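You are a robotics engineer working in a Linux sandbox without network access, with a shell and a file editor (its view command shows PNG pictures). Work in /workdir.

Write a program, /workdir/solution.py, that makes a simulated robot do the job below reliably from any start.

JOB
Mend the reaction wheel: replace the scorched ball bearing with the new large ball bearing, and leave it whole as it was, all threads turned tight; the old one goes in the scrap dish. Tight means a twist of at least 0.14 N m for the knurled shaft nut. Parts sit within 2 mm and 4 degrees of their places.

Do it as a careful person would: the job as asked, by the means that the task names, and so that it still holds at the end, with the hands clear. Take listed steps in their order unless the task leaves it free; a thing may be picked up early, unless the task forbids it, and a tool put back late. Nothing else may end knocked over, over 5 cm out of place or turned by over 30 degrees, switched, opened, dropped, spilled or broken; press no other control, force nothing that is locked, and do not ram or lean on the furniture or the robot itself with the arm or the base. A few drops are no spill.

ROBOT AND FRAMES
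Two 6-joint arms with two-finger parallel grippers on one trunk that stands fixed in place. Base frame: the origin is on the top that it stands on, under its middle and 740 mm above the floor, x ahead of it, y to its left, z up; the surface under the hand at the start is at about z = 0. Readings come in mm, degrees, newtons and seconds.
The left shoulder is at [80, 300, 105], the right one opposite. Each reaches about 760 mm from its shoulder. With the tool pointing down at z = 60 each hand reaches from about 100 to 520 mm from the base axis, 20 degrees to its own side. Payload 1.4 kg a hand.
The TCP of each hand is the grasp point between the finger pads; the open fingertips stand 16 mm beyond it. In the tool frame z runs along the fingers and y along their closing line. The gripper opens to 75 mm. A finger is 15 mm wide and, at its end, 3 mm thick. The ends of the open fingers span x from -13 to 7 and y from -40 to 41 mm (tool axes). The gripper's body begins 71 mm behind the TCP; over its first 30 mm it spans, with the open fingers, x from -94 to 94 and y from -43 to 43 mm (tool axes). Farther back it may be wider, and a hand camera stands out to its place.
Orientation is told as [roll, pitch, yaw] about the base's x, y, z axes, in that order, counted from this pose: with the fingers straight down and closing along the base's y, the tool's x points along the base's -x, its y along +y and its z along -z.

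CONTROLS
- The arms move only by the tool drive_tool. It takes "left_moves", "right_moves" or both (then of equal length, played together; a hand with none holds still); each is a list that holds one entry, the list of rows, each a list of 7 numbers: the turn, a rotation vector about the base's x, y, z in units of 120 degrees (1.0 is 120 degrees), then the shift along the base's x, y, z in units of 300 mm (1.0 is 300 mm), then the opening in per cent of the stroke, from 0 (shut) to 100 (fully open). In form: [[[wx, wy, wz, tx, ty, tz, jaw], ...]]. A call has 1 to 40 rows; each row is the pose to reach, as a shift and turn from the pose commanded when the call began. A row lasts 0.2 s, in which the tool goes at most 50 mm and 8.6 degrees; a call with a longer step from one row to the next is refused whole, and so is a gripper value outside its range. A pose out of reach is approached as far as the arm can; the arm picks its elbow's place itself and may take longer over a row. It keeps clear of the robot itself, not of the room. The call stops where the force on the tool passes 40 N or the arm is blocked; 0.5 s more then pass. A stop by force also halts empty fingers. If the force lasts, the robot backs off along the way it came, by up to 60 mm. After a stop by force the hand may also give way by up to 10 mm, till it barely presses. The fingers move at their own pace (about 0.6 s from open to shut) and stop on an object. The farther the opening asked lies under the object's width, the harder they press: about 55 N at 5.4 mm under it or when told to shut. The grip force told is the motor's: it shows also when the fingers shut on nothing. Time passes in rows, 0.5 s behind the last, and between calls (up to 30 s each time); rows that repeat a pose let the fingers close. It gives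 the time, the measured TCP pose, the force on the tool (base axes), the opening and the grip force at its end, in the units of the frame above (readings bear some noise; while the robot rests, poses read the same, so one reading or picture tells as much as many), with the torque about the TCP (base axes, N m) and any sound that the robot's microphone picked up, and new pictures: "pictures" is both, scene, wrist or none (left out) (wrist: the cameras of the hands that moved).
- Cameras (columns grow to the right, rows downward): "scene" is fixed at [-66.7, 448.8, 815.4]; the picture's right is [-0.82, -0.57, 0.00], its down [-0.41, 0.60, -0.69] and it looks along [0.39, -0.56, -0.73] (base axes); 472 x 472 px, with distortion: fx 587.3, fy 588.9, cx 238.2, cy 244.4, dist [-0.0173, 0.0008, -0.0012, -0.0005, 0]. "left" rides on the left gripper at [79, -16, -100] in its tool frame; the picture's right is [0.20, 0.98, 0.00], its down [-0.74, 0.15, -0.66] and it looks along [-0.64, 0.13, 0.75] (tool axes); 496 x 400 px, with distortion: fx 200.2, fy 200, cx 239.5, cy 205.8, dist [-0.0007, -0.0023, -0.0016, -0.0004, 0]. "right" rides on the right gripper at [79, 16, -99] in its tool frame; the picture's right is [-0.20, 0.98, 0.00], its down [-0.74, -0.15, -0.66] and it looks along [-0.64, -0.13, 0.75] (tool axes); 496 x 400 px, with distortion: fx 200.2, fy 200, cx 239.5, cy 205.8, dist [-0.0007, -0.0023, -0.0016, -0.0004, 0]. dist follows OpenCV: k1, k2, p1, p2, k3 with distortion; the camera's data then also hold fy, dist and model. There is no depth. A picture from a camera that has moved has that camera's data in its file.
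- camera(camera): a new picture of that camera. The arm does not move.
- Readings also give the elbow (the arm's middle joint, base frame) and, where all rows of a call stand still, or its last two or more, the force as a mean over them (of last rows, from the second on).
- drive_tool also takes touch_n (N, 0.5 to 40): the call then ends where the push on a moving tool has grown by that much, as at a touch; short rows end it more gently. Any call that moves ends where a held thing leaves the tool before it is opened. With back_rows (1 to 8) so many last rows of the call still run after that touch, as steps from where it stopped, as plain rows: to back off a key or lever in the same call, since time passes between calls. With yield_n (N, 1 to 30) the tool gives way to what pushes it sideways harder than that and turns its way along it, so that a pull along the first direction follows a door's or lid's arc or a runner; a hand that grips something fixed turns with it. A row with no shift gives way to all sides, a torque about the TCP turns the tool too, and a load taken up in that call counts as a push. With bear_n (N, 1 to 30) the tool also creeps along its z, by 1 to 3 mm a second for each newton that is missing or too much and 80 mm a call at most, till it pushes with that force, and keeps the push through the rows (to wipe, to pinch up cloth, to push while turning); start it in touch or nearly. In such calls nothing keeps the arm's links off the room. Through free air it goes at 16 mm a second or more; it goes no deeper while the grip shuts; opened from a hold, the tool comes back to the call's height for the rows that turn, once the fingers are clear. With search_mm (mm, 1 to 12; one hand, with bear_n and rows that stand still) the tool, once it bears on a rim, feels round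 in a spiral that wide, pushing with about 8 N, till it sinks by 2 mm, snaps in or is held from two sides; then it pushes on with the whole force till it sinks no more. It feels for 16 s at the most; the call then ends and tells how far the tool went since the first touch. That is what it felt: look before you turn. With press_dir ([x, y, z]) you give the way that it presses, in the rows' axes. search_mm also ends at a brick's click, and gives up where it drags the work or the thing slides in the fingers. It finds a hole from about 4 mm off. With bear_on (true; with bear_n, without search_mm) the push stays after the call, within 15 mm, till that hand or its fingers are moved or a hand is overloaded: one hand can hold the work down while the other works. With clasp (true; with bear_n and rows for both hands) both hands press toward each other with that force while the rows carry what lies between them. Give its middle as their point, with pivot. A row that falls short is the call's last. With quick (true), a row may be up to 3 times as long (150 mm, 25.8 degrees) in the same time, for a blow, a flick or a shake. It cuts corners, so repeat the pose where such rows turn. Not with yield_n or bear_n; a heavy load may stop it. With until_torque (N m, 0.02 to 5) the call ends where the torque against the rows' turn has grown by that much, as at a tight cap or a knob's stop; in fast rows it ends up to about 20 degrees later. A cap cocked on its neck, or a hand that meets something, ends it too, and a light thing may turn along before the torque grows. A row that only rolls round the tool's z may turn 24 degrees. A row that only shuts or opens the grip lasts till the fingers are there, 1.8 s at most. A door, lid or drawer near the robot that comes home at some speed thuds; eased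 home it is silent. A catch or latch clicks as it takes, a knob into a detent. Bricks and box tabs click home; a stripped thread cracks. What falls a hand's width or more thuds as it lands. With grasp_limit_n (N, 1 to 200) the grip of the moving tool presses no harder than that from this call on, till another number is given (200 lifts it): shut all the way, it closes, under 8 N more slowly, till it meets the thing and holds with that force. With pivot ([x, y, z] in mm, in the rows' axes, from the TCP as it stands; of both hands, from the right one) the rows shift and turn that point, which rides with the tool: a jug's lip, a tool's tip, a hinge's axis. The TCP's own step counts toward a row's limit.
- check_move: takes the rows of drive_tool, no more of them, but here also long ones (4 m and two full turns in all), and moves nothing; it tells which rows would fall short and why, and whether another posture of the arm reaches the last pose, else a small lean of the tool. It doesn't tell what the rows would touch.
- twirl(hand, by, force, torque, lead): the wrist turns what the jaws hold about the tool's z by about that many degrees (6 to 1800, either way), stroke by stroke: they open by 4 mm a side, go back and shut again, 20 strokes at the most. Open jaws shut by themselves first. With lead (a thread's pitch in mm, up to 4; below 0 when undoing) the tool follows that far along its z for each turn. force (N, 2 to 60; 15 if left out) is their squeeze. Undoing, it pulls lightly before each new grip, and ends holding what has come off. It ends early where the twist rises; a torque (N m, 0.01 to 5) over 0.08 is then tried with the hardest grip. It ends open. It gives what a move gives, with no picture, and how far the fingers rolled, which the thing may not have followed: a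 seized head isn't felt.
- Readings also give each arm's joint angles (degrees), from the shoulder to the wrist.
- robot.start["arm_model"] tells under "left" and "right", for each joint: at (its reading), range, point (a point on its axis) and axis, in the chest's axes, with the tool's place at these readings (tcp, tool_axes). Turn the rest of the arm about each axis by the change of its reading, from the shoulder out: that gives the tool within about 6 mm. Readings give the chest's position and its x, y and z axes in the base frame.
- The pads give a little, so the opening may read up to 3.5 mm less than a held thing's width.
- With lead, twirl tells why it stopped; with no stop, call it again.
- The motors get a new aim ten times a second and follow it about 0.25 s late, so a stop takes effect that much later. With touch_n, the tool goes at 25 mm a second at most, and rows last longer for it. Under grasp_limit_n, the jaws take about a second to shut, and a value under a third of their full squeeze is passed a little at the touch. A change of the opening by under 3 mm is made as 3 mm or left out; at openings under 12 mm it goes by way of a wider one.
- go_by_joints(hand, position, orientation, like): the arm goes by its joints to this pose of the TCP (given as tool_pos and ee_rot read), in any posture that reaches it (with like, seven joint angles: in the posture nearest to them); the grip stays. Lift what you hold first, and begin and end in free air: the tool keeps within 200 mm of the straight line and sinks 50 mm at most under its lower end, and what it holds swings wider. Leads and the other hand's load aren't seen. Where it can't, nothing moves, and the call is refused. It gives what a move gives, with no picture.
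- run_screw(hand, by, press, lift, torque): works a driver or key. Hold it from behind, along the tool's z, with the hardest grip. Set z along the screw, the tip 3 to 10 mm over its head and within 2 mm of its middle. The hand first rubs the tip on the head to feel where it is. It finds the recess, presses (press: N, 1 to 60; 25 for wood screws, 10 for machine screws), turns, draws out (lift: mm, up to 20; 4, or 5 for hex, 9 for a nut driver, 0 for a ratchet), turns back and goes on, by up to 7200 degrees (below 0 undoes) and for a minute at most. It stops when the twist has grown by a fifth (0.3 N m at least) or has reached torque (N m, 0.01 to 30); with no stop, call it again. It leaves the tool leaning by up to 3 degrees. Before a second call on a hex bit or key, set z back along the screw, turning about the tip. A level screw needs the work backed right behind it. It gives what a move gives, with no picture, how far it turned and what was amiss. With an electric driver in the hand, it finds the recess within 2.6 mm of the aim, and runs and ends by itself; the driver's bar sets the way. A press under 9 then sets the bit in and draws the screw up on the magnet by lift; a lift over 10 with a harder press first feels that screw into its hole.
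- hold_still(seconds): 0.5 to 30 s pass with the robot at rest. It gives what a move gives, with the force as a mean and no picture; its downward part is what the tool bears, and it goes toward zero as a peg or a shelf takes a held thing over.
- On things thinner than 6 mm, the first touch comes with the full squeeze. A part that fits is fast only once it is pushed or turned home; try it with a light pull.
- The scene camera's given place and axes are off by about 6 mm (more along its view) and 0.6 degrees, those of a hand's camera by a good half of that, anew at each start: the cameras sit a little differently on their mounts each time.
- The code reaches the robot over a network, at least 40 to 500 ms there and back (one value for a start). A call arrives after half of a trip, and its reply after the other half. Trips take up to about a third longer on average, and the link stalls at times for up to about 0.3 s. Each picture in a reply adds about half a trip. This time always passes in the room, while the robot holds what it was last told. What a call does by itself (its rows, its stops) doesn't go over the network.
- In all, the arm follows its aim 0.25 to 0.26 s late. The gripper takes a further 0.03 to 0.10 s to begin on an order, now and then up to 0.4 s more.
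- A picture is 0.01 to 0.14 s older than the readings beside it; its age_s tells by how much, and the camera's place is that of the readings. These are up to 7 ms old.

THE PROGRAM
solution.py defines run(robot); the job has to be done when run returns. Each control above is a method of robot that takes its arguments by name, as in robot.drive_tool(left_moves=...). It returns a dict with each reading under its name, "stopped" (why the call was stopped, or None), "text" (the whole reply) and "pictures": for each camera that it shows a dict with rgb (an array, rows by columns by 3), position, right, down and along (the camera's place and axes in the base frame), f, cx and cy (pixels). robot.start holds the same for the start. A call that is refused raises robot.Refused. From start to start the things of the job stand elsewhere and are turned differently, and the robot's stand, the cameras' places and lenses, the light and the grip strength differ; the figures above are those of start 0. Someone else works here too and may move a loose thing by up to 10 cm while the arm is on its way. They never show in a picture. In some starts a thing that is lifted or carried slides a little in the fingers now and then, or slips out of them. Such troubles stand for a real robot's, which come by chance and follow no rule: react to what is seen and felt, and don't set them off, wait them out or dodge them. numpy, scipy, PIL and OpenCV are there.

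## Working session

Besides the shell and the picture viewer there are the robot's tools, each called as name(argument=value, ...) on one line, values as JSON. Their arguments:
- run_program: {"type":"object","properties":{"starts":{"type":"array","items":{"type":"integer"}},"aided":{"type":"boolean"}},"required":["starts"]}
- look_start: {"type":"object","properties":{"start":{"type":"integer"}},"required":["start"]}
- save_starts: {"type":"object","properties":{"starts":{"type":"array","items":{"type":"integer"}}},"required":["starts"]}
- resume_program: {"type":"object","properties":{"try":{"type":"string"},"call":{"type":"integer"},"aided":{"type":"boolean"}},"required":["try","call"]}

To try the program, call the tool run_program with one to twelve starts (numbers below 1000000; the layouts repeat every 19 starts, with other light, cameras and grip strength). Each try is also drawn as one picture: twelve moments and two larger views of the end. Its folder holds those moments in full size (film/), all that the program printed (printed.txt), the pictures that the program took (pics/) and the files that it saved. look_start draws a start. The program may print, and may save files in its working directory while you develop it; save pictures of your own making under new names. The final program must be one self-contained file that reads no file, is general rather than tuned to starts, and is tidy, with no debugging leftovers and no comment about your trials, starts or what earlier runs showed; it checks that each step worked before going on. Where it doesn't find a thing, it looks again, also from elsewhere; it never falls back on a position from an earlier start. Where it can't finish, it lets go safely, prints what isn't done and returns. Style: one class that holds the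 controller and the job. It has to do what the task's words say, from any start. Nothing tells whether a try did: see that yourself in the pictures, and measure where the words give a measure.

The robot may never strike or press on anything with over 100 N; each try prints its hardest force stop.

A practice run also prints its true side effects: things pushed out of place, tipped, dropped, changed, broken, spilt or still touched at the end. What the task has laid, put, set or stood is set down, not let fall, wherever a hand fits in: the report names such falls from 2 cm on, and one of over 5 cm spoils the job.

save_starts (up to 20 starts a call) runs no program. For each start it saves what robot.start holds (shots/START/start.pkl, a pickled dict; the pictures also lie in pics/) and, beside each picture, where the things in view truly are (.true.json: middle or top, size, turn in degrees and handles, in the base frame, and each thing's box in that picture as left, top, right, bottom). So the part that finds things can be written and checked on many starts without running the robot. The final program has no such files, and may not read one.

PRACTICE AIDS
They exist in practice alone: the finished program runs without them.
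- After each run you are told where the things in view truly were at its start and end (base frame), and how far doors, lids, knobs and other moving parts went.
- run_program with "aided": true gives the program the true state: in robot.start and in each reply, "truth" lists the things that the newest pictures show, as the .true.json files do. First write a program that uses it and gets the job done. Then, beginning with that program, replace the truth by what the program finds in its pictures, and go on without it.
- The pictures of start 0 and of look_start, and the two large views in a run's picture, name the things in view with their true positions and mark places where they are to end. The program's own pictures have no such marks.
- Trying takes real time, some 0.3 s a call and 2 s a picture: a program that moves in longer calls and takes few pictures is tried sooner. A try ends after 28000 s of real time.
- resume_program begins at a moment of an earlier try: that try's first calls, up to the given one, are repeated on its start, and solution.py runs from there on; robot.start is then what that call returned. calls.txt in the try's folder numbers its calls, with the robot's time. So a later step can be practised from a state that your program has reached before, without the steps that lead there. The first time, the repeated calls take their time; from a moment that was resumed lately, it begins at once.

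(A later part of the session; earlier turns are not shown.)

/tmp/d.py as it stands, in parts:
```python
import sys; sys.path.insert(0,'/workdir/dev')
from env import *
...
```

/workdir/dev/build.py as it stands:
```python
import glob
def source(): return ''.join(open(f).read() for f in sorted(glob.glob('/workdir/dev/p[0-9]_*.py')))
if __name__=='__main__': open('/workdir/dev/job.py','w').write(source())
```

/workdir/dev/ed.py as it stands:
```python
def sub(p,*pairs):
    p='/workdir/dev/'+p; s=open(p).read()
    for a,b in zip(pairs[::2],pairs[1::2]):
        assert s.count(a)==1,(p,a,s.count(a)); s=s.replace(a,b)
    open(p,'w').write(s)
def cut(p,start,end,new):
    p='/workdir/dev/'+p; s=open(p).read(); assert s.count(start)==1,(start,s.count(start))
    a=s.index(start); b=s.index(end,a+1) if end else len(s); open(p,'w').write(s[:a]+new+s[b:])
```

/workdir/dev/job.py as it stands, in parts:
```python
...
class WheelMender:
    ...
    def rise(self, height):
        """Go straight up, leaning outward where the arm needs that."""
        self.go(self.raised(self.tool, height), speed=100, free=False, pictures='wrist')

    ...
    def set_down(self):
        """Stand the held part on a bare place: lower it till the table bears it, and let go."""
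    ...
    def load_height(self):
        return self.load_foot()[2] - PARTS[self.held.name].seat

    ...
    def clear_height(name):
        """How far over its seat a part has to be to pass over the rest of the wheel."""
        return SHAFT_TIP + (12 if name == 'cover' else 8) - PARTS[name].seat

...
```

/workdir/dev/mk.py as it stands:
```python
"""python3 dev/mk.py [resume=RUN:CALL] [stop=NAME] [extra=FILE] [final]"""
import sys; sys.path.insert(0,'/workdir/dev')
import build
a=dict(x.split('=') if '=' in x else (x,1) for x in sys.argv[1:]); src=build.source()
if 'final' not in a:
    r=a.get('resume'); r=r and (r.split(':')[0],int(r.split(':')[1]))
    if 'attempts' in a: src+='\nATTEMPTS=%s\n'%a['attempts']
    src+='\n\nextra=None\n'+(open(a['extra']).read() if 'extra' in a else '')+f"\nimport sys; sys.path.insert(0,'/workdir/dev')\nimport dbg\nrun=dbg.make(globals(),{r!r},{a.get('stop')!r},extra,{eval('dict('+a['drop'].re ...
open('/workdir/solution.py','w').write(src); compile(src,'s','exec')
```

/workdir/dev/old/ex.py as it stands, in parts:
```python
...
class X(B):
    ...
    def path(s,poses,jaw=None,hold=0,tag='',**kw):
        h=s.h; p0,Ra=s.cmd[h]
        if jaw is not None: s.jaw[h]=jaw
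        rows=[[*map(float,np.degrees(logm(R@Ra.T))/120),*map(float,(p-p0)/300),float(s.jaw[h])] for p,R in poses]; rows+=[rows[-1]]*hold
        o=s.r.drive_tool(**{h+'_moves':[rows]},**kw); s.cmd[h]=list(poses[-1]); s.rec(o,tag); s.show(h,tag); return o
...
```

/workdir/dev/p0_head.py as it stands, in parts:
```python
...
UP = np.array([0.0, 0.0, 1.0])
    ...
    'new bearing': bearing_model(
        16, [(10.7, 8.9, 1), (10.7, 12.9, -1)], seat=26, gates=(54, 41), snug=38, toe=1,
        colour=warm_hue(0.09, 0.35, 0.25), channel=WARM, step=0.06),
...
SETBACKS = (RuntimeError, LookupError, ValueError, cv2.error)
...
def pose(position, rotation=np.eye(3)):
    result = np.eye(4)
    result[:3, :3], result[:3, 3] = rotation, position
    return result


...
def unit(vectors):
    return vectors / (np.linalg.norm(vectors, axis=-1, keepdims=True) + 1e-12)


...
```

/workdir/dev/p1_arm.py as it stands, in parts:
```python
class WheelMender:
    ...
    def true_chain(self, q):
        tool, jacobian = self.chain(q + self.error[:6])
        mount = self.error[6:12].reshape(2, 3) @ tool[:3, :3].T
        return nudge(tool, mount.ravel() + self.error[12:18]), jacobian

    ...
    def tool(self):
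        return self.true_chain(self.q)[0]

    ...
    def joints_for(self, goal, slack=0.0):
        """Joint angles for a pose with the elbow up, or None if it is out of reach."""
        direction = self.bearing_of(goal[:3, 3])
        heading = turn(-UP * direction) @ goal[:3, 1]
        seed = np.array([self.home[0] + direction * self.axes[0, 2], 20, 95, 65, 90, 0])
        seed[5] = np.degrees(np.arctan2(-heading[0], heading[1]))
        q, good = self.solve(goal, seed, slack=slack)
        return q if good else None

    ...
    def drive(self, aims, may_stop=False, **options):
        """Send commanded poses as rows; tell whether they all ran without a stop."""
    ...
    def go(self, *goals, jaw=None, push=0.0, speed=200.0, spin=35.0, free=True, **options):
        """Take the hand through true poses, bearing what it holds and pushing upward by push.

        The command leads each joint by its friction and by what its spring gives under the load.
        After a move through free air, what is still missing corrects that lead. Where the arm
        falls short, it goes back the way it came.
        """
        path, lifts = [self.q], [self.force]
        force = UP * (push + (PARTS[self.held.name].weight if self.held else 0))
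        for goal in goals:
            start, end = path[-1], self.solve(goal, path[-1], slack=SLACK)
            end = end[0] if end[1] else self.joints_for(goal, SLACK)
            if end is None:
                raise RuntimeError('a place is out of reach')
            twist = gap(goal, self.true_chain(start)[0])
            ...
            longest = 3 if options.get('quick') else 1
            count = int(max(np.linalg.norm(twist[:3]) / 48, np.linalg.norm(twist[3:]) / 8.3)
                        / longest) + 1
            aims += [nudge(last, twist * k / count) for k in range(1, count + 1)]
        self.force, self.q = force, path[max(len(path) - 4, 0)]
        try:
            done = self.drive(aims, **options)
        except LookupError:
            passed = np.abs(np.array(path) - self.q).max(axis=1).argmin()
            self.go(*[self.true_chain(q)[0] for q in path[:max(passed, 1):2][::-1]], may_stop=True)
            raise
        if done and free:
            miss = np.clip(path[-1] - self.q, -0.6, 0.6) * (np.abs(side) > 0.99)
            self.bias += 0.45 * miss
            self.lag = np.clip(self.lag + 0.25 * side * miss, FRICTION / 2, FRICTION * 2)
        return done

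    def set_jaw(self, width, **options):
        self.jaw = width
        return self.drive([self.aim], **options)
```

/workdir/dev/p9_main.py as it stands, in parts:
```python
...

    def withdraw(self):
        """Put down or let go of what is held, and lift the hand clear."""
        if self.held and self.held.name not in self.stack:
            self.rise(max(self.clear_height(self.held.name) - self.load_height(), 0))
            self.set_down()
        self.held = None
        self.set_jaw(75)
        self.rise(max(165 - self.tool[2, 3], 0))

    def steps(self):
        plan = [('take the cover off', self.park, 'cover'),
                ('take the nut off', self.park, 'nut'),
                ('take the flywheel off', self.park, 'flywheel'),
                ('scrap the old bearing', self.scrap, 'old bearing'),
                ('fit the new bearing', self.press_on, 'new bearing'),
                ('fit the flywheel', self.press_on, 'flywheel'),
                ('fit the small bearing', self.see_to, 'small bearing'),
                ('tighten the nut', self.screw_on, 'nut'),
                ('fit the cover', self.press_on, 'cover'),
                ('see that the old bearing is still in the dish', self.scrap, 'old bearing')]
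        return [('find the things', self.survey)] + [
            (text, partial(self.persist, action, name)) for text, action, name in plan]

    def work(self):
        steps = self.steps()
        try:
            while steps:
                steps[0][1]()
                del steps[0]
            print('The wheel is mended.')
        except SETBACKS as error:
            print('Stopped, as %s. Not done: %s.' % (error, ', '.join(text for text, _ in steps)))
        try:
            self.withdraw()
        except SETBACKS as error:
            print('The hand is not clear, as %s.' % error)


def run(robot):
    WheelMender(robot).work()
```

```bash
cd /workdir; python3 - <<'E'
import sys; sys.path.insert(0,'/workdir/dev')
from ed import *
sub('p1_arm.py','''        seed = np.array([self.home[0] + direction * self.axes[0, 2], 20, 95, 65, 90, 0])
        seed[5] = np.degrees(np.arctan2(-heading[0], heading[1]))
''','''        roll = np.degrees(np.arctan2(*heading[:2])) * (self.axes[5] @ self.tool_home[:3, 2])
        seed = np.array([self.home[0] + direction * self.axes[0, 2], 20, 95, 65, 90, roll])
''','''        After a move through free air, what is still missing corrects that lead. Where the arm
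        falls short, it goes back the way it came.
''','''        After a move through free air, what is still missing corrects that lead.
''','''            passed = np.abs(np.array(path) - self.q).max(axis=1).argmin()
            self.go(*[self.true_chain(q)[0] for q in path[:max(passed, 1):2][::-1]], may_stop=True)
            raise
''','''            self.back_out(path)
            raise
''','''    def set_jaw(self, width, **options):
''','''    def back_out(self, path):
        """After falling short on a path of joint angles: go back, and step away from the mast."""
        passed = np.abs(np.array(path) - self.q).max(axis=1).argmin()
        self.go(*[self.true_chain(q)[0] for q in path[:max(passed, 1):2][::-1]], may_stop=True)
        aside = (self.tool[:3, 3] - self.now['chest position']) * [1, 1, 0]
        if np.linalg.norm(aside) < 150:
            self.drive([pose(18 * unit(aside) + 6 * UP) @ self.aim], may_stop=True)

    def set_jaw(self, width, **options):
''')
sub('p0_head.py',"seat=26, gates=(54, 41), snug=38, toe=1,","seat=26, gates=(54, 41), snug=38, toe=2.2,")
cut('p9_main.py','    def withdraw(self):','    def steps(self):','''    def withdraw(self):
        """Put down or let go of what is held, and lift the hand clear."""
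        for _ in range(3):
            try:
                if self.held and self.held.name not in self.stack:
                    self.rise(max(self.clear_height(self.held.name) - self.load_height(), 0))
                    self.set_down()
                self.held = None
                self.set_jaw(75)
                return self.rise(max(165 - self.tool[2, 3], 0))
            except SETBACKS as error:
                print('The hand is not clear, as %s.' % error)

''')
sub('p9_main.py','''        try:
            self.withdraw()
        except SETBACKS as error:
            print('The hand is not clear, as %s.' % error)


def run''','''        self.withdraw()


def run''')
E
python3 dev/mk.py extra=dev/x_shove.py; awk 'length>100' dev/p[0-9]_*.py; python3 /tmp/d.py | tail -5; grep -n "toe" dev/p[1-9]*.py
```

```text
seed [79.83 20.   95.   65.   90.   92.02] (array([ 72.6,   0.5, 116.7,  59.5,  63.4, 264.2]), False)
left 1047 0
[]
right 1051 0
[]
dev/p3_hand.py:8:        toe = ((PAD_MIDDLE - FINGER_EDGE[1:3]) @ axes[:, 2]).max()
dev/p3_hand.py:9:        return pose(PAD_MIDDLE - axes[:, 2] * (PARTS[name].toe + toe), axes)
dev/p4_job.py:180:        core = UP * (PARTS[name].toe + 4.5)
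dev/p4_job.py:258:            self.travel(foot + UP * (part.top - part.toe + 24), grip, yaw)
dev/p4_job.py:280:        above = PARTS[name].top - PARTS[name].toe + 10
dev/p4_job.py:351:        self.rise(part.top - part.toe + 16)
dev/p5_back.py:27:        height = max(SHAFT_TIP - part.seat, part.top + self.stack.get(name, 0)) - part.toe + 10
```

run_program(starts=[1,4,11,23,30,20], aided=true)

```text
start 1: the program ran to its end; ended at 779 s after 1047 calls; force stops 0; side effects: none; picture: runs/062_start1/film.png
truly, at the start (base frame, mm): large ball bearing middle [108.0, -43.0, 5.0], turned 98.0 degrees; wheel cover middle [170.0, 80.0, 61.0], turned -90.0 degrees; scrap dish inside top [220.0, -210.0, 4.0], turned -90.0 degrees; scrap dish middle [220.0, -210.0, 11.0], turned -90.0 degrees; leaflet middle [474.0, -15.0, 133.0], turned -78.0 degrees
truly, at the end (base frame, mm): large ball bearing middle [113.0, -41.0, 5.0], turned -39.0 degrees; wheel cover middle [170.0, 80.0, 61.0], turned -90.0 degrees; scrap dish middle [220.0, -210.0, 11.0], turned -90.0 degrees; metal wrist band middle [97.0, -720.0, 30.0], turned -90.0 degrees; leaflet middle [474.0, -15.0, 133.0], turned -78.0 degrees; wrist band tester test button middle [247.0, -835.0, 83.0], slid to -0.0 (shut 0.0, open 5.0)
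truly, parts that move: wrist band tester test button slides from 0 (shut) to 5 (open) mm: -0 at the start, -0 to -0 on the way, -0 at the end
## FETCHED from [  44. -101.    0.] calls 51-79 46 s
The other hand could not help, as the new bearing is out of reach.
## FETCHED from [  38. -114.    0.] calls 378-417 43 s
The other hand could not help, as the new bearing is out of reach.
The other hand could not help, as a move was cut short: stopped in row 2 (right hand): the arm was blocked (hand on something outside); the commanded pose is now the measured one.
The other hand could not help, as the new bearing is out of reach.
## FETCHED from [ 36. -93.   0.] calls 1013-1041 52 s
   TRUTH large bal [-57 -121] z0 tilt0 | wheel cov [0 0] z18 tilt0 | scrap dis [50 -290] z0 tilt0

start 4: the program ran to its end; ended at 188 s after 123 calls; force stops 0; side effects: none; picture: runs/062_start4/film.png
truly, at the start (base frame, mm): large ball bearing middle [53.0, 124.0, 5.0], turned -17.0 degrees; wheel cover middle [270.0, 180.0, 61.0], turned -90.0 degrees; scrap dish inside top [320.0, -110.0, 4.0], turned -90.0 degrees; leaflet middle [539.0, 178.0, 133.0], turned -94.0 degrees; scrap dish middle [320.0, -110.0, 11.0], turned -90.0 degrees; metal wrist band middle [197.0, -620.0, 30.0], turned -90.0 degrees; wrist band tester test button middle [347.0, -735.0, 83.0], slid to -0.0 (shut 0.0, open 5.0)
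truly, at the end (base frame, mm): large ball bearing middle [55.0, 126.0, 5.0], turned -94.0 degrees; wheel cover middle [270.0, 180.0, 61.0], turned -90.0 degrees; scrap dish inside top [320.0, -110.0, 4.0], turned -90.0 degrees; metal wrist band middle [197.0, -620.0, 30.0], turned -90.0 degrees; wrist band tester test button middle [347.0, -735.0, 83.0], slid to -0.0 (shut 0.0, open 5.0); metal wrist band middle [197.0, -762.0, 30.0], turned -60.0 degrees; scrap dish middle [320.0, -110.0, 11.0], turned -90.0 degrees
truly, parts that move: wrist band tester test button slides from 0 (shut) to 5 (open) mm: -0 at the start, -0 to -0 on the way, -0 at the end
## FETCHED from [37. 71.  0.] calls 30-43 18 s
## FETCHED from [38. 71.  0.] calls 70-80 16 s
## FETCHED from [16. 81.  0.] calls 105-117 17 s
   TRUTH large bal [-215 -54] z0 tilt0 | wheel cov [0 0] z18 tilt0 | scrap dis [50 -290] z0 tilt0

start 11: the program ran to its end; ended at 235 s after 156 calls; force stops 0; side effects: none; picture: runs/062_start11/film.png
truly, at the start (base frame, mm): large ball bearing middle [73.0, 106.0, 5.0], turned 106.0 degrees; wheel cover middle [270.0, 180.0, 61.0], turned -90.0 degrees; scrap dish inside top [247.0, -61.0, 4.0], turned -8.0 degrees; leaflet middle [555.0, 79.0, 133.0], turned -95.0 degrees; scrap dish middle [247.0, -61.0, 11.0], turned -8.0 degrees
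truly, at the end (base frame, mm): large ball bearing middle [77.0, 107.0, 5.0], turned 96.0 degrees; wheel cover middle [270.0, 180.0, 61.0], turned -90.0 degrees; scrap dish inside top [247.0, -61.0, 4.0], turned -8.0 degrees; metal wrist band middle [197.0, -620.0, 30.0], turned -90.0 degrees; scrap dish middle [247.0, -61.0, 11.0], turned -8.0 degrees; wrist band tester test button middle [347.0, -735.0, 83.0], slid to -0.0 (shut 0.0, open 5.0); metal wrist band middle [197.0, -762.0, 30.0], turned -60.0 degrees
truly, parts that move: wrist band tester test button slides from 0 (shut) to 5 (open) mm: -0 at the start, -0 to -0 on the way, -0 at the end
## shove failed [  2. 105.   0.] a place is out of reach
The hand is not clear, as the new bearing slipped out of the fingers.
## FETCHED from [  1. 119.   0.] calls 54-69 19 s
## FETCHED from [  7. 130.   0.] calls 94-109 19 s
## FETCHED from [  0. 132.   0.] calls 137-150 16 s
   TRUTH large bal [-193 -73] z0 tilt0 | wheel cov [0 0] z18 tilt0 | scrap dis [-23 -241] z0 tilt0

start 23: the program ran to its end; ended at 401 s after 257 calls; force stops 0; side effects: none; picture: runs/062_start23/film.png
truly, at the start (base frame, mm): wheel cover middle [270.0, 180.0, 61.0], turned -90.0 degrees; leaflet middle [539.0, 178.0, 133.0], turned -94.0 degrees; scrap dish middle [320.0, -110.0, 11.0], turned -90.0 degrees
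truly, at the end (base frame, mm): large ball bearing middle [61.0, 128.0, 5.0], turned 51.0 degrees; wheel cover middle [270.0, 180.0, 61.0], turned -90.0 degrees; metal wrist band middle [197.0, -620.0, 30.0], turned -90.0 degrees; wrist band tester test button middle [347.0, -735.0, 83.0], slid to -0.0 (shut 0.0, open 5.0); metal wrist band middle [197.0, -762.0, 30.0], turned -60.0 degrees; scrap dish middle [320.0, -110.0, 11.0], turned -90.0 degrees
truly, parts that move: wrist band tester test button slides from 0 (shut) to 5 (open) mm: -0 at the start, -0 to -0 on the way, -0 at the end
## shove failed [33. 70.  0.] a move was cut short: left hand out of reach, approached as far as the arm can
Trying again, as a place is out of reach.
== recover: checkpoint 93 t=135 bias
## FETCHED from [-32. 103.   0.] calls 78-156 138 s
## FETCHED from [-23.  87.   0.] calls 182-191 16 s
## detour 206 2 left [55 117 42] ['[55 117 64]', '[97 112 150]', '[-33 112 64]', '[-33 112 34]']
## detour 213 3 left [-35 116 51] ['[-35 116 112]', '[177 202 200]', '[177 132 200]']
## FETCHED from [-32. 112.   0.] calls 218-251 26 s
   TRUTH wheel cov [0 0] z18 tilt0 | scrap dis [50 -290] z0 tilt0 | large bal [-209 -52] z0 tilt0

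start 30: the program ran to its end; ended at 228 s after 138 calls; force stops 0; side effects: none; picture: runs/062_start30/film.png
truly, at the start (base frame, mm): large ball bearing middle [73.0, 106.0, 5.0], turned 106.0 degrees; wheel cover middle [270.0, 180.0, 61.0], turned -90.0 degrees; scrap dish inside top [247.0, -61.0, 4.0], turned -8.0 degrees; leaflet middle [555.0, 79.0, 133.0], turned -95.0 degrees; scrap dish middle [247.0, -61.0, 11.0], turned -8.0 degrees
truly, at the end (base frame, mm): large ball bearing middle [78.0, 110.0, 5.0], turned 18.0 degrees; wheel cover middle [270.0, 180.0, 61.0], turned -90.0 degrees; scrap dish inside top [247.0, -61.0, 4.0], turned -8.0 degrees; metal wrist band middle [197.0, -620.0, 30.0], turned -90.0 degrees; scrap dish middle [247.0, -61.0, 11.0], turned -8.0 degrees; wrist band tester test button middle [347.0, -735.0, 83.0], slid to -0.0 (shut 0.0, open 5.0); metal wrist band middle [197.0, -762.0, 30.0], turned -60.0 degrees
truly, parts that move: wrist band tester test button slides from 0 (shut) to 5 (open) mm: -0 at the start, -0 to -0 on the way, -0 at the end
## FETCHED from [ 2. 99.  0.] calls 30-47 21 s
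## FETCHED from [25. 90.  0.] calls 68-91 41 s
## FETCHED from [13. 93.  0.] calls 115-132 22 s
   TRUTH large bal [-192 -70] z0 tilt0 | wheel cov [0 0] z18 tilt0 | scrap dis [-23 -241] z0 tilt0

start 20: the program ran to its end; ended at 802 s after 1019 calls; force stops 0; side effects: none; picture: runs/062_start20/film.png
truly, at the start (base frame, mm): large ball bearing middle [108.0, -43.0, 5.0], turned 98.0 degrees; wheel cover middle [170.0, 80.0, 61.0], turned -90.0 degrees; scrap dish inside top [220.0, -210.0, 4.0], turned -90.0 degrees; scrap dish middle [220.0, -210.0, 11.0], turned -90.0 degrees; leaflet middle [474.0, -15.0, 133.0], turned -78.0 degrees
truly, at the end (base frame, mm): large ball bearing middle [54.0, -86.0, 5.0], turned -146.0 degrees; wheel cover middle [170.0, 80.0, 61.0], turned -90.0 degrees; scrap dish inside top [220.0, -210.0, 4.0], turned -90.0 degrees; scrap dish middle [220.0, -210.0, 11.0], turned -90.0 degrees; leaflet middle [474.0, -15.0, 133.0], turned -78.0 degrees; metal wrist band middle [97.0, -720.0, 30.0], turned -90.0 degrees
truly, parts that move: wrist band tester test button slides from 0 (shut) to 5 (open) mm: -0 at the start, -0 to -0 on the way, -0 at the end
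The other hand could not help, as a move was cut short: stopped in row 1 (right hand): the arm was blocked (hand on something outside); the commanded pose is now the measured one.
## barred 100 9 right [80 -39 33] ['[80 -39 65]', '[35 -83 65]', '[35 -83 35]']
The other hand could not help, as a move was cut short: right hand out of reach, approached as far as the arm can.
## barred 114 9 right [91 -53 102] ['[35 -83 65]', '[35 -83 35]']
The hand is not clear, as a move was cut short: right hand out of reach, approached as far as the arm can.
## barred 128 9 right [105 -63 110] ['[35 -83 65]', '[35 -83 35]']
The hand is not clear, as a move was cut short: right hand out of reach, approached as far as the arm can.
## barred 142 9 right [121 -73 117] ['[35 -83 65]', '[35 -83 35]']
The hand is not clear, as a move was cut short: right hand out of reach, approached as far as the arm can.
The other hand could not help, as the new bearing is out of reach.
The other hand could not help, as the new bearing is out of reach.
## detour 729 2 right [222 -494 35] ['[222 -494 67]', '[171 -93 150]', '[41 -93 67]', '[41 -93 36]']
The other hand could not help, as a move was cut short: right hand out of reach, approached as far as the arm can.
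The other hand could not help, as a move was cut short: right hand out of reach, approached as far as the arm can.
The other hand could not help, as no pick.
The other hand could not help, as a move was cut short: right hand out of reach, approached as far as the arm can.
   TRUTH large bal [-116 -166] z0 tilt0 | wheel cov [0 0] z18 tilt0 | scrap dis [50 -290] z0 tilt0
```

```bash
cd /workdir; cp dev/final_057.py solution.py; for r in 062_start1 062_start20; do echo == $r; grep -v "stops so far: [0-9]*'\]$" runs/$r/log.txt | grep -B16 -m1 "arm was blocked" | cut -c1-200; done; echo; grep -B22 -m1 "slipped" runs/062_start11/log.txt | cut -c1-200; echo; grep -B12 -m1 "Trying again, as a place" runs/062_start23/log.txt | cut -c1-200
```

```text
== 062_start1
     reg False 
 679 t517 go [-60.1 -125.7 59.5] miss [0.1 2.5 -1.0 0.3 0.1 0.0] F [-0.4 0.5 0.3] Tz -0.05 w 74.6 
     reg True [5.33 0.59 -0.97 -0.54 -1.17 -0.02]
 682 t522 go [-55.0 -120.8 57.6] miss [-0.1 0.3 -0.2 0.1 0.0 -0.0] F [0.1 0.5 0.2] Tz -0.01 w 74.6 
     reg True [-2.53 0.38 3.66 0.93 0.57 0.01]
 685 t524 go [-50.8 -75.0 97.6] miss [0.4 0.6 0.7 0.1 0.1 0.1] F [-1.4 -1.7 -0.2] Tz 0.01 w 74.6 
     reg False 
## inspect new bearing 676-685 at [-66 -118] est [-63 -122 10] tilt 1 true [-59 -121 5] tilt 0
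## hold new bearing yaw -60 lean -15
 712 t538 go [-59.3 -122.8 55.5] miss [0.1 -0.5 -1.2 0.2 0.0 0.5] F [-0.8 0.3 3.2] Tz -0.07 w 51.6 
     reg True [5.37 3.47 -3.07 -0.66 -0.72 -0.33]
     fit new bearing 60 1.00 at [-59.20 -121.52 0.39] tilt [-1.0 0.7] moved [0.8 1.0 -4.1 0.0 0.1] sd [0.18 0.07 0.49 0.29 0.29]
     fit new bearing 60 1.00 at [-59.46 -121.41 0.63] tilt [0.0 0.0] moved [-0.1 0.1 0.6 -0.0 0.0] sd [0.18 0.07 0.49 0.29 0.29]
 713 t540 go [-57.8 -120.8 20.1] miss [-3.0 -5.4 -24.9 -2.9 1.3 0.0] F [1.0 -8.2 19.2] Tz -0.65 w 51.0 
     reg True [1.99 -2.27 1.35 -0.03 -0.22 -0.08]
     fit new bearing 60 1.00 at [-59.17 -121.32 -0.49] tilt [-0.9 0.7] moved [-1.0 0.2 -0.9 -0.0 0.1] sd [0.17 0.07 0.44 0.29 0.29]
   !! 714 stopped in row 2 (right hand): the arm was blocked (hand on something outside); the commanded pose is now the measured one ['stops so far: 1', 'stopped in row 2 (right hand): the arm was blo
== 062_start20
 20 t54 go [-54.1 -121.1 101.0] miss [-0.1 0.0 0.0 0.1 0.1 -0.0] F [-1.0 0.3 1.7] Tz 0.01 w 75.0 
     reg False 
 23 t62 go [-47.4 -121.9 59.5] miss [0.5 0.4 0.8 -0.2 0.1 0.2] F [-0.3 -0.3 1.0] Tz -0.04 w 75.0 
     reg True [-0.32 1.77 1.16 0.51 0.10 -0.06]
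## inspect new bearing 14-23 at [-57 -120] est [-73 -124 7] tilt 1 true [-62 -123 5] tilt 0
## hold new bearing yaw -60 lean -10
 59 t79 go [-69.6 -125.0 52.3] miss [-0.1 -1.0 0.5 0.2 -0.0 0.4] F [-0.2 0.4 1.0] Tz 0.02 w 51.9 
     reg False 
     fit new bearing 60 1.00 at [-71.62 -127.71 0.55] tilt [0.2 -1.2] moved [-1.4 -2.5 -1.0 -0.0 0.0] sd [0.21 0.07 0.46 0.29 0.29]
     fit new bearing 60 1.00 at [-71.51 -127.90 0.38] tilt [0.0 -0.0] moved [-0.1 0.1 0.4 0.0 0.0] sd [0.21 0.07 0.46 0.29 0.29]
 60 t81 go [-70.9 -127.5 20.1] miss [-0.7 -5.0 -23.0 -2.4 0.8 0.0] F [-0.9 -6.2 18.2] Tz -0.52 w 51.3 
     reg False 
     fit new bearing 60 1.00 at [-73.85 -125.83 -0.49] tilt [0.3 -1.1] moved [-2.2 1.9 -1.0 -0.0 0.1] sd [0.21 0.08 0.42 0.29 0.29]
 61 t82 go [-73.1 -125.6 18.5] miss [-2.9 -3.0 -23.8 -2.6 0.7 0.3] F [-0.3 -8.9 20.3] Tz -0.65 w 51.3 
     reg False 
     fit new bearing 60 1.00 at [-74.24 -125.64 -0.90] tilt [0.4 -1.1] moved [-0.4 0.2 -0.4 -0.0 0.0] sd [0.20 0.08 0.42 0.29 0.29]
   !! 62 stopped in row 1 (right hand): the arm was blocked (hand on something outside); the commanded pose is now the measured one ['stops so far: 1', 'stopped in row 1 (right hand): the arm was bloc

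     reg True [-1.93 -0.82 0.86 0.34 -0.17 0.65]
     fit new bearing 60 1.00 at [-202.16 -76.58 3.12] tilt [0.1 0.0] moved [-3.5 -4.0 1.0 -0.0 0.1] sd [0.22 0.22 0.46 0.28 0.28]
     fit new bearing 60 1.00 at [-202.10 -76.63 3.00] tilt [0.0 0.0] moved [-1.2 1.2 3.0 -0.0 0.0] sd [0.22 0.22 0.46 0.28 0.28]
 11 t31 go [-202.7 -75.7 21.8] miss [1.9 -1.8 0.8 0.1 0.0 0.0] F [1.0 0.5 2.3] Tz 0.06 w 51.8 
     reg True [0.26 1.51 -0.10 0.26 0.20 0.09]
     fit new bearing 60 1.00 at [-202.10 -75.59 2.55] tilt [0.2 -0.1] moved [-0.0 0.6 -0.6 0.1 0.1] sd [0.21 0.22 0.34 0.27 0.27]
 12 t32 go [-202.6 -74.8 20.8] miss [1.2 -2.0 -0.5 -0.3 -0.2 0.4] F [-0.8 0.3 -0.3] Tz -0.01 w 52.1 
     reg True [-0.66 0.60 0.11 -0.07 0.09 -0.12]
     fit new bearing 60 1.00 at [-202.52 -75.20 2.89] tilt [0.2 -0.1] moved [-0.4 0.1 0.3 0.0 0.1] sd [0.21 0.21 0.34 0.27 0.27]
 13 t34 go [-203.1 -74.4 21.1] miss [1.2 -2.1 -0.3 -0.5 -0.3 0.2] F [-1.1 1.7 0.5] Tz 0.02 w 52.1 
     reg True [-0.31 1.07 0.46 -0.06 0.05 0.05]
     fit new bearing 60 1.00 at [-203.03 -74.16 3.49] tilt [0.2 -0.1] moved [-0.3 0.8 0.6 -0.0 0.0] sd [0.21 0.21 0.34 0.27 0.27]
 14 t34 go [-203.6 -73.3 21.7] miss [1.0 -1.9 0.0 -0.5 -0.4 0.0] F [-0.4 2.6 0.9] Tz -0.01 w 52.1 
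     reg True [-0.24 1.02 0.54 -0.05 -0.00 -0.11]
     fit new bearing 60 1.00 at [-203.52 -73.15 3.73] tilt [0.3 -0.1] moved [-0.3 0.8 0.2 -0.0 0.0] sd [0.21 0.21 0.35 0.27 0.27]
 15 jaw 0 -> 30.8 50.9 moved [0.2 -1.8 -0.1 -0.3 -0.0 0.1]
 16 t37 go [-204.6 -72.2 40.1] miss [-0.5 -0.1 0.1 0.4 0.2 -0.0] F [1.0 -0.3 -1.8] Tz -0.04 w 30.8 
     reg True [0.14 0.29 0.20 -0.25 -0.05 -0.17]
     fit new bearing 54 0.98 at [-202.94 -73.62 22.18] tilt [0.0 0.7] moved [-0.1 -0.7 0.3 -0.2 0.1] sd [0.34 0.37 0.51 0.61 0.57]
     fit new bearing 54 0.96 at [-202.26 -74.40 21.16] tilt [-0.7 1.8] moved [-2.2 2.6 3.2 3.7 2.8] sd [0.39 0.42 0.57 0.72 0.64]
## shove failed [  2. 105.   0.] a place is out of reach
   !! 18 stopped in row 5 (left hand): the held thing left the tool; the commanded pose is now the measured one ['stopped in row 5 (left hand): the held thing left the tool; the commanded pose is now 
The hand is not clear, as the new bearing slipped out of the fingers.

   TRUTH wheel cov [0 0] z18 tilt0 | scrap dis [50 -290] z0 tilt0 | large bal [-304 -83] z0 tilt0
   hold new bearing yaw 45 lean -0
 81 t126 go [-216.8 -54.2 50.0] miss [0.6 0.5 1.4 -0.3 -0.0 0.2] F [0.8 0.5 0.3] Tz 0.00 w 52.0 
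     reg True [-0.95 -3.33 0.06 0.46 -0.92 0.82]
     fit new bearing 0 0.00 at [-203.36 -42.49 0.00] tilt [0.0 0.0] moved [13.0 13.0 0.0 0.0 0.0] sd [4.00 4.00 2.50 0.30 0.30]
     fit new bearing 60 1.00 at [-308.31 -84.85 4.66] tilt [0.1 -0.0] moved [0.7 2.5 4.7 0.0 0.1] sd [0.08 0.19 0.30 0.27 0.27]
## hold new bearing yaw 45 lean 25
 91 t135 go [-310.0 -80.0 56.1] miss [1.6 -0.4 1.0 -0.0 -0.1 -0.0] F [0.6 -0.2 1.1] Tz -0.04 w 52.0 
     reg True [-0.51 3.82 -1.86 0.21 0.13 -0.67]
     fit new bearing 5 0.08 at [-297.25 -76.28 4.83] tilt [0.1 -0.0] moved [10.9 7.6 0.2 -0.0 -0.0] sd [1.60 2.01 1.87 0.30 0.30]
     fit new bearing 60 1.00 at [-274.63 -74.04 2.69] tilt [0.3 0.1] moved [-3.0 2.9 2.7 -0.1 0.3] sd [0.43 0.45 0.42 0.25 0.25]
   hold new bearing yaw -105 lean -0
Trying again, as a place is out of reach.
```

```bash
cd /workdir; ls; ls dev; wc -l dev/p*.py solution.py; cat dev/mk.py
```

```text
dev
pics
runs
shots
solution.py
start0
__pycache__
bak1
bak10
bak11
bak2
bak3
bak4
bak5
bak6
bak7
bak8
bak9
build.py
dbg.py
ed.py
env.py
ev.py
ex_chk.py
ex_flip.py
ex_move.py
ex_nut.py
ex_tpl.py
final_020.py
final_029.py
final_045.py
final_057.py
job.py
mk.py
mock.py
mont.py
off.py
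old
p0_head.py
p1_arm.py
p2_eye.py
p3_hand.py
p4_job.py
p5_back.py
p9_main.py
plot.py
x_320.py
x_help.py
x_probe.py
x_shove.py
   220 dev/p0_head.py
   243 dev/p1_arm.py
   468 dev/p2_eye.py
   166 dev/p3_hand.py
   393 dev/p4_job.py
   240 dev/p5_back.py
    91 dev/p9_main.py
    14 dev/plot.py
  1765 solution.py
  3600 total
"""python3 dev/mk.py [resume=RUN:CALL] [stop=NAME] [extra=FILE] [final]"""
import sys; sys.path.insert(0,'/workdir/dev')
import build
a=dict(x.split('=') if '=' in x else (x,1) for x in sys.argv[1:]); src=build.source()
if 'final' not in a:
    r=a.get('resume'); r=r and (r.split(':')[0],int(r.split(':')[1]))
    if 'attempts' in a: src+='\nATTEMPTS=%s\n'%a['attempts']
    src+='\n\nextra=None\n'+(open(a['extra']).read() if 'extra' in a else '')+f"\nimport sys; sys.path.insert(0,'/workdir/dev')\nimport dbg\nrun=dbg.make(globals(),{r!r},{a.get('stop')!r},extra,{eval('dict('+a['drop'].replace(':','=')+')') if 'drop' in a else None!r})\n"
open('/workdir/solution.py','w').write(src); compile(src,'s','exec')
```

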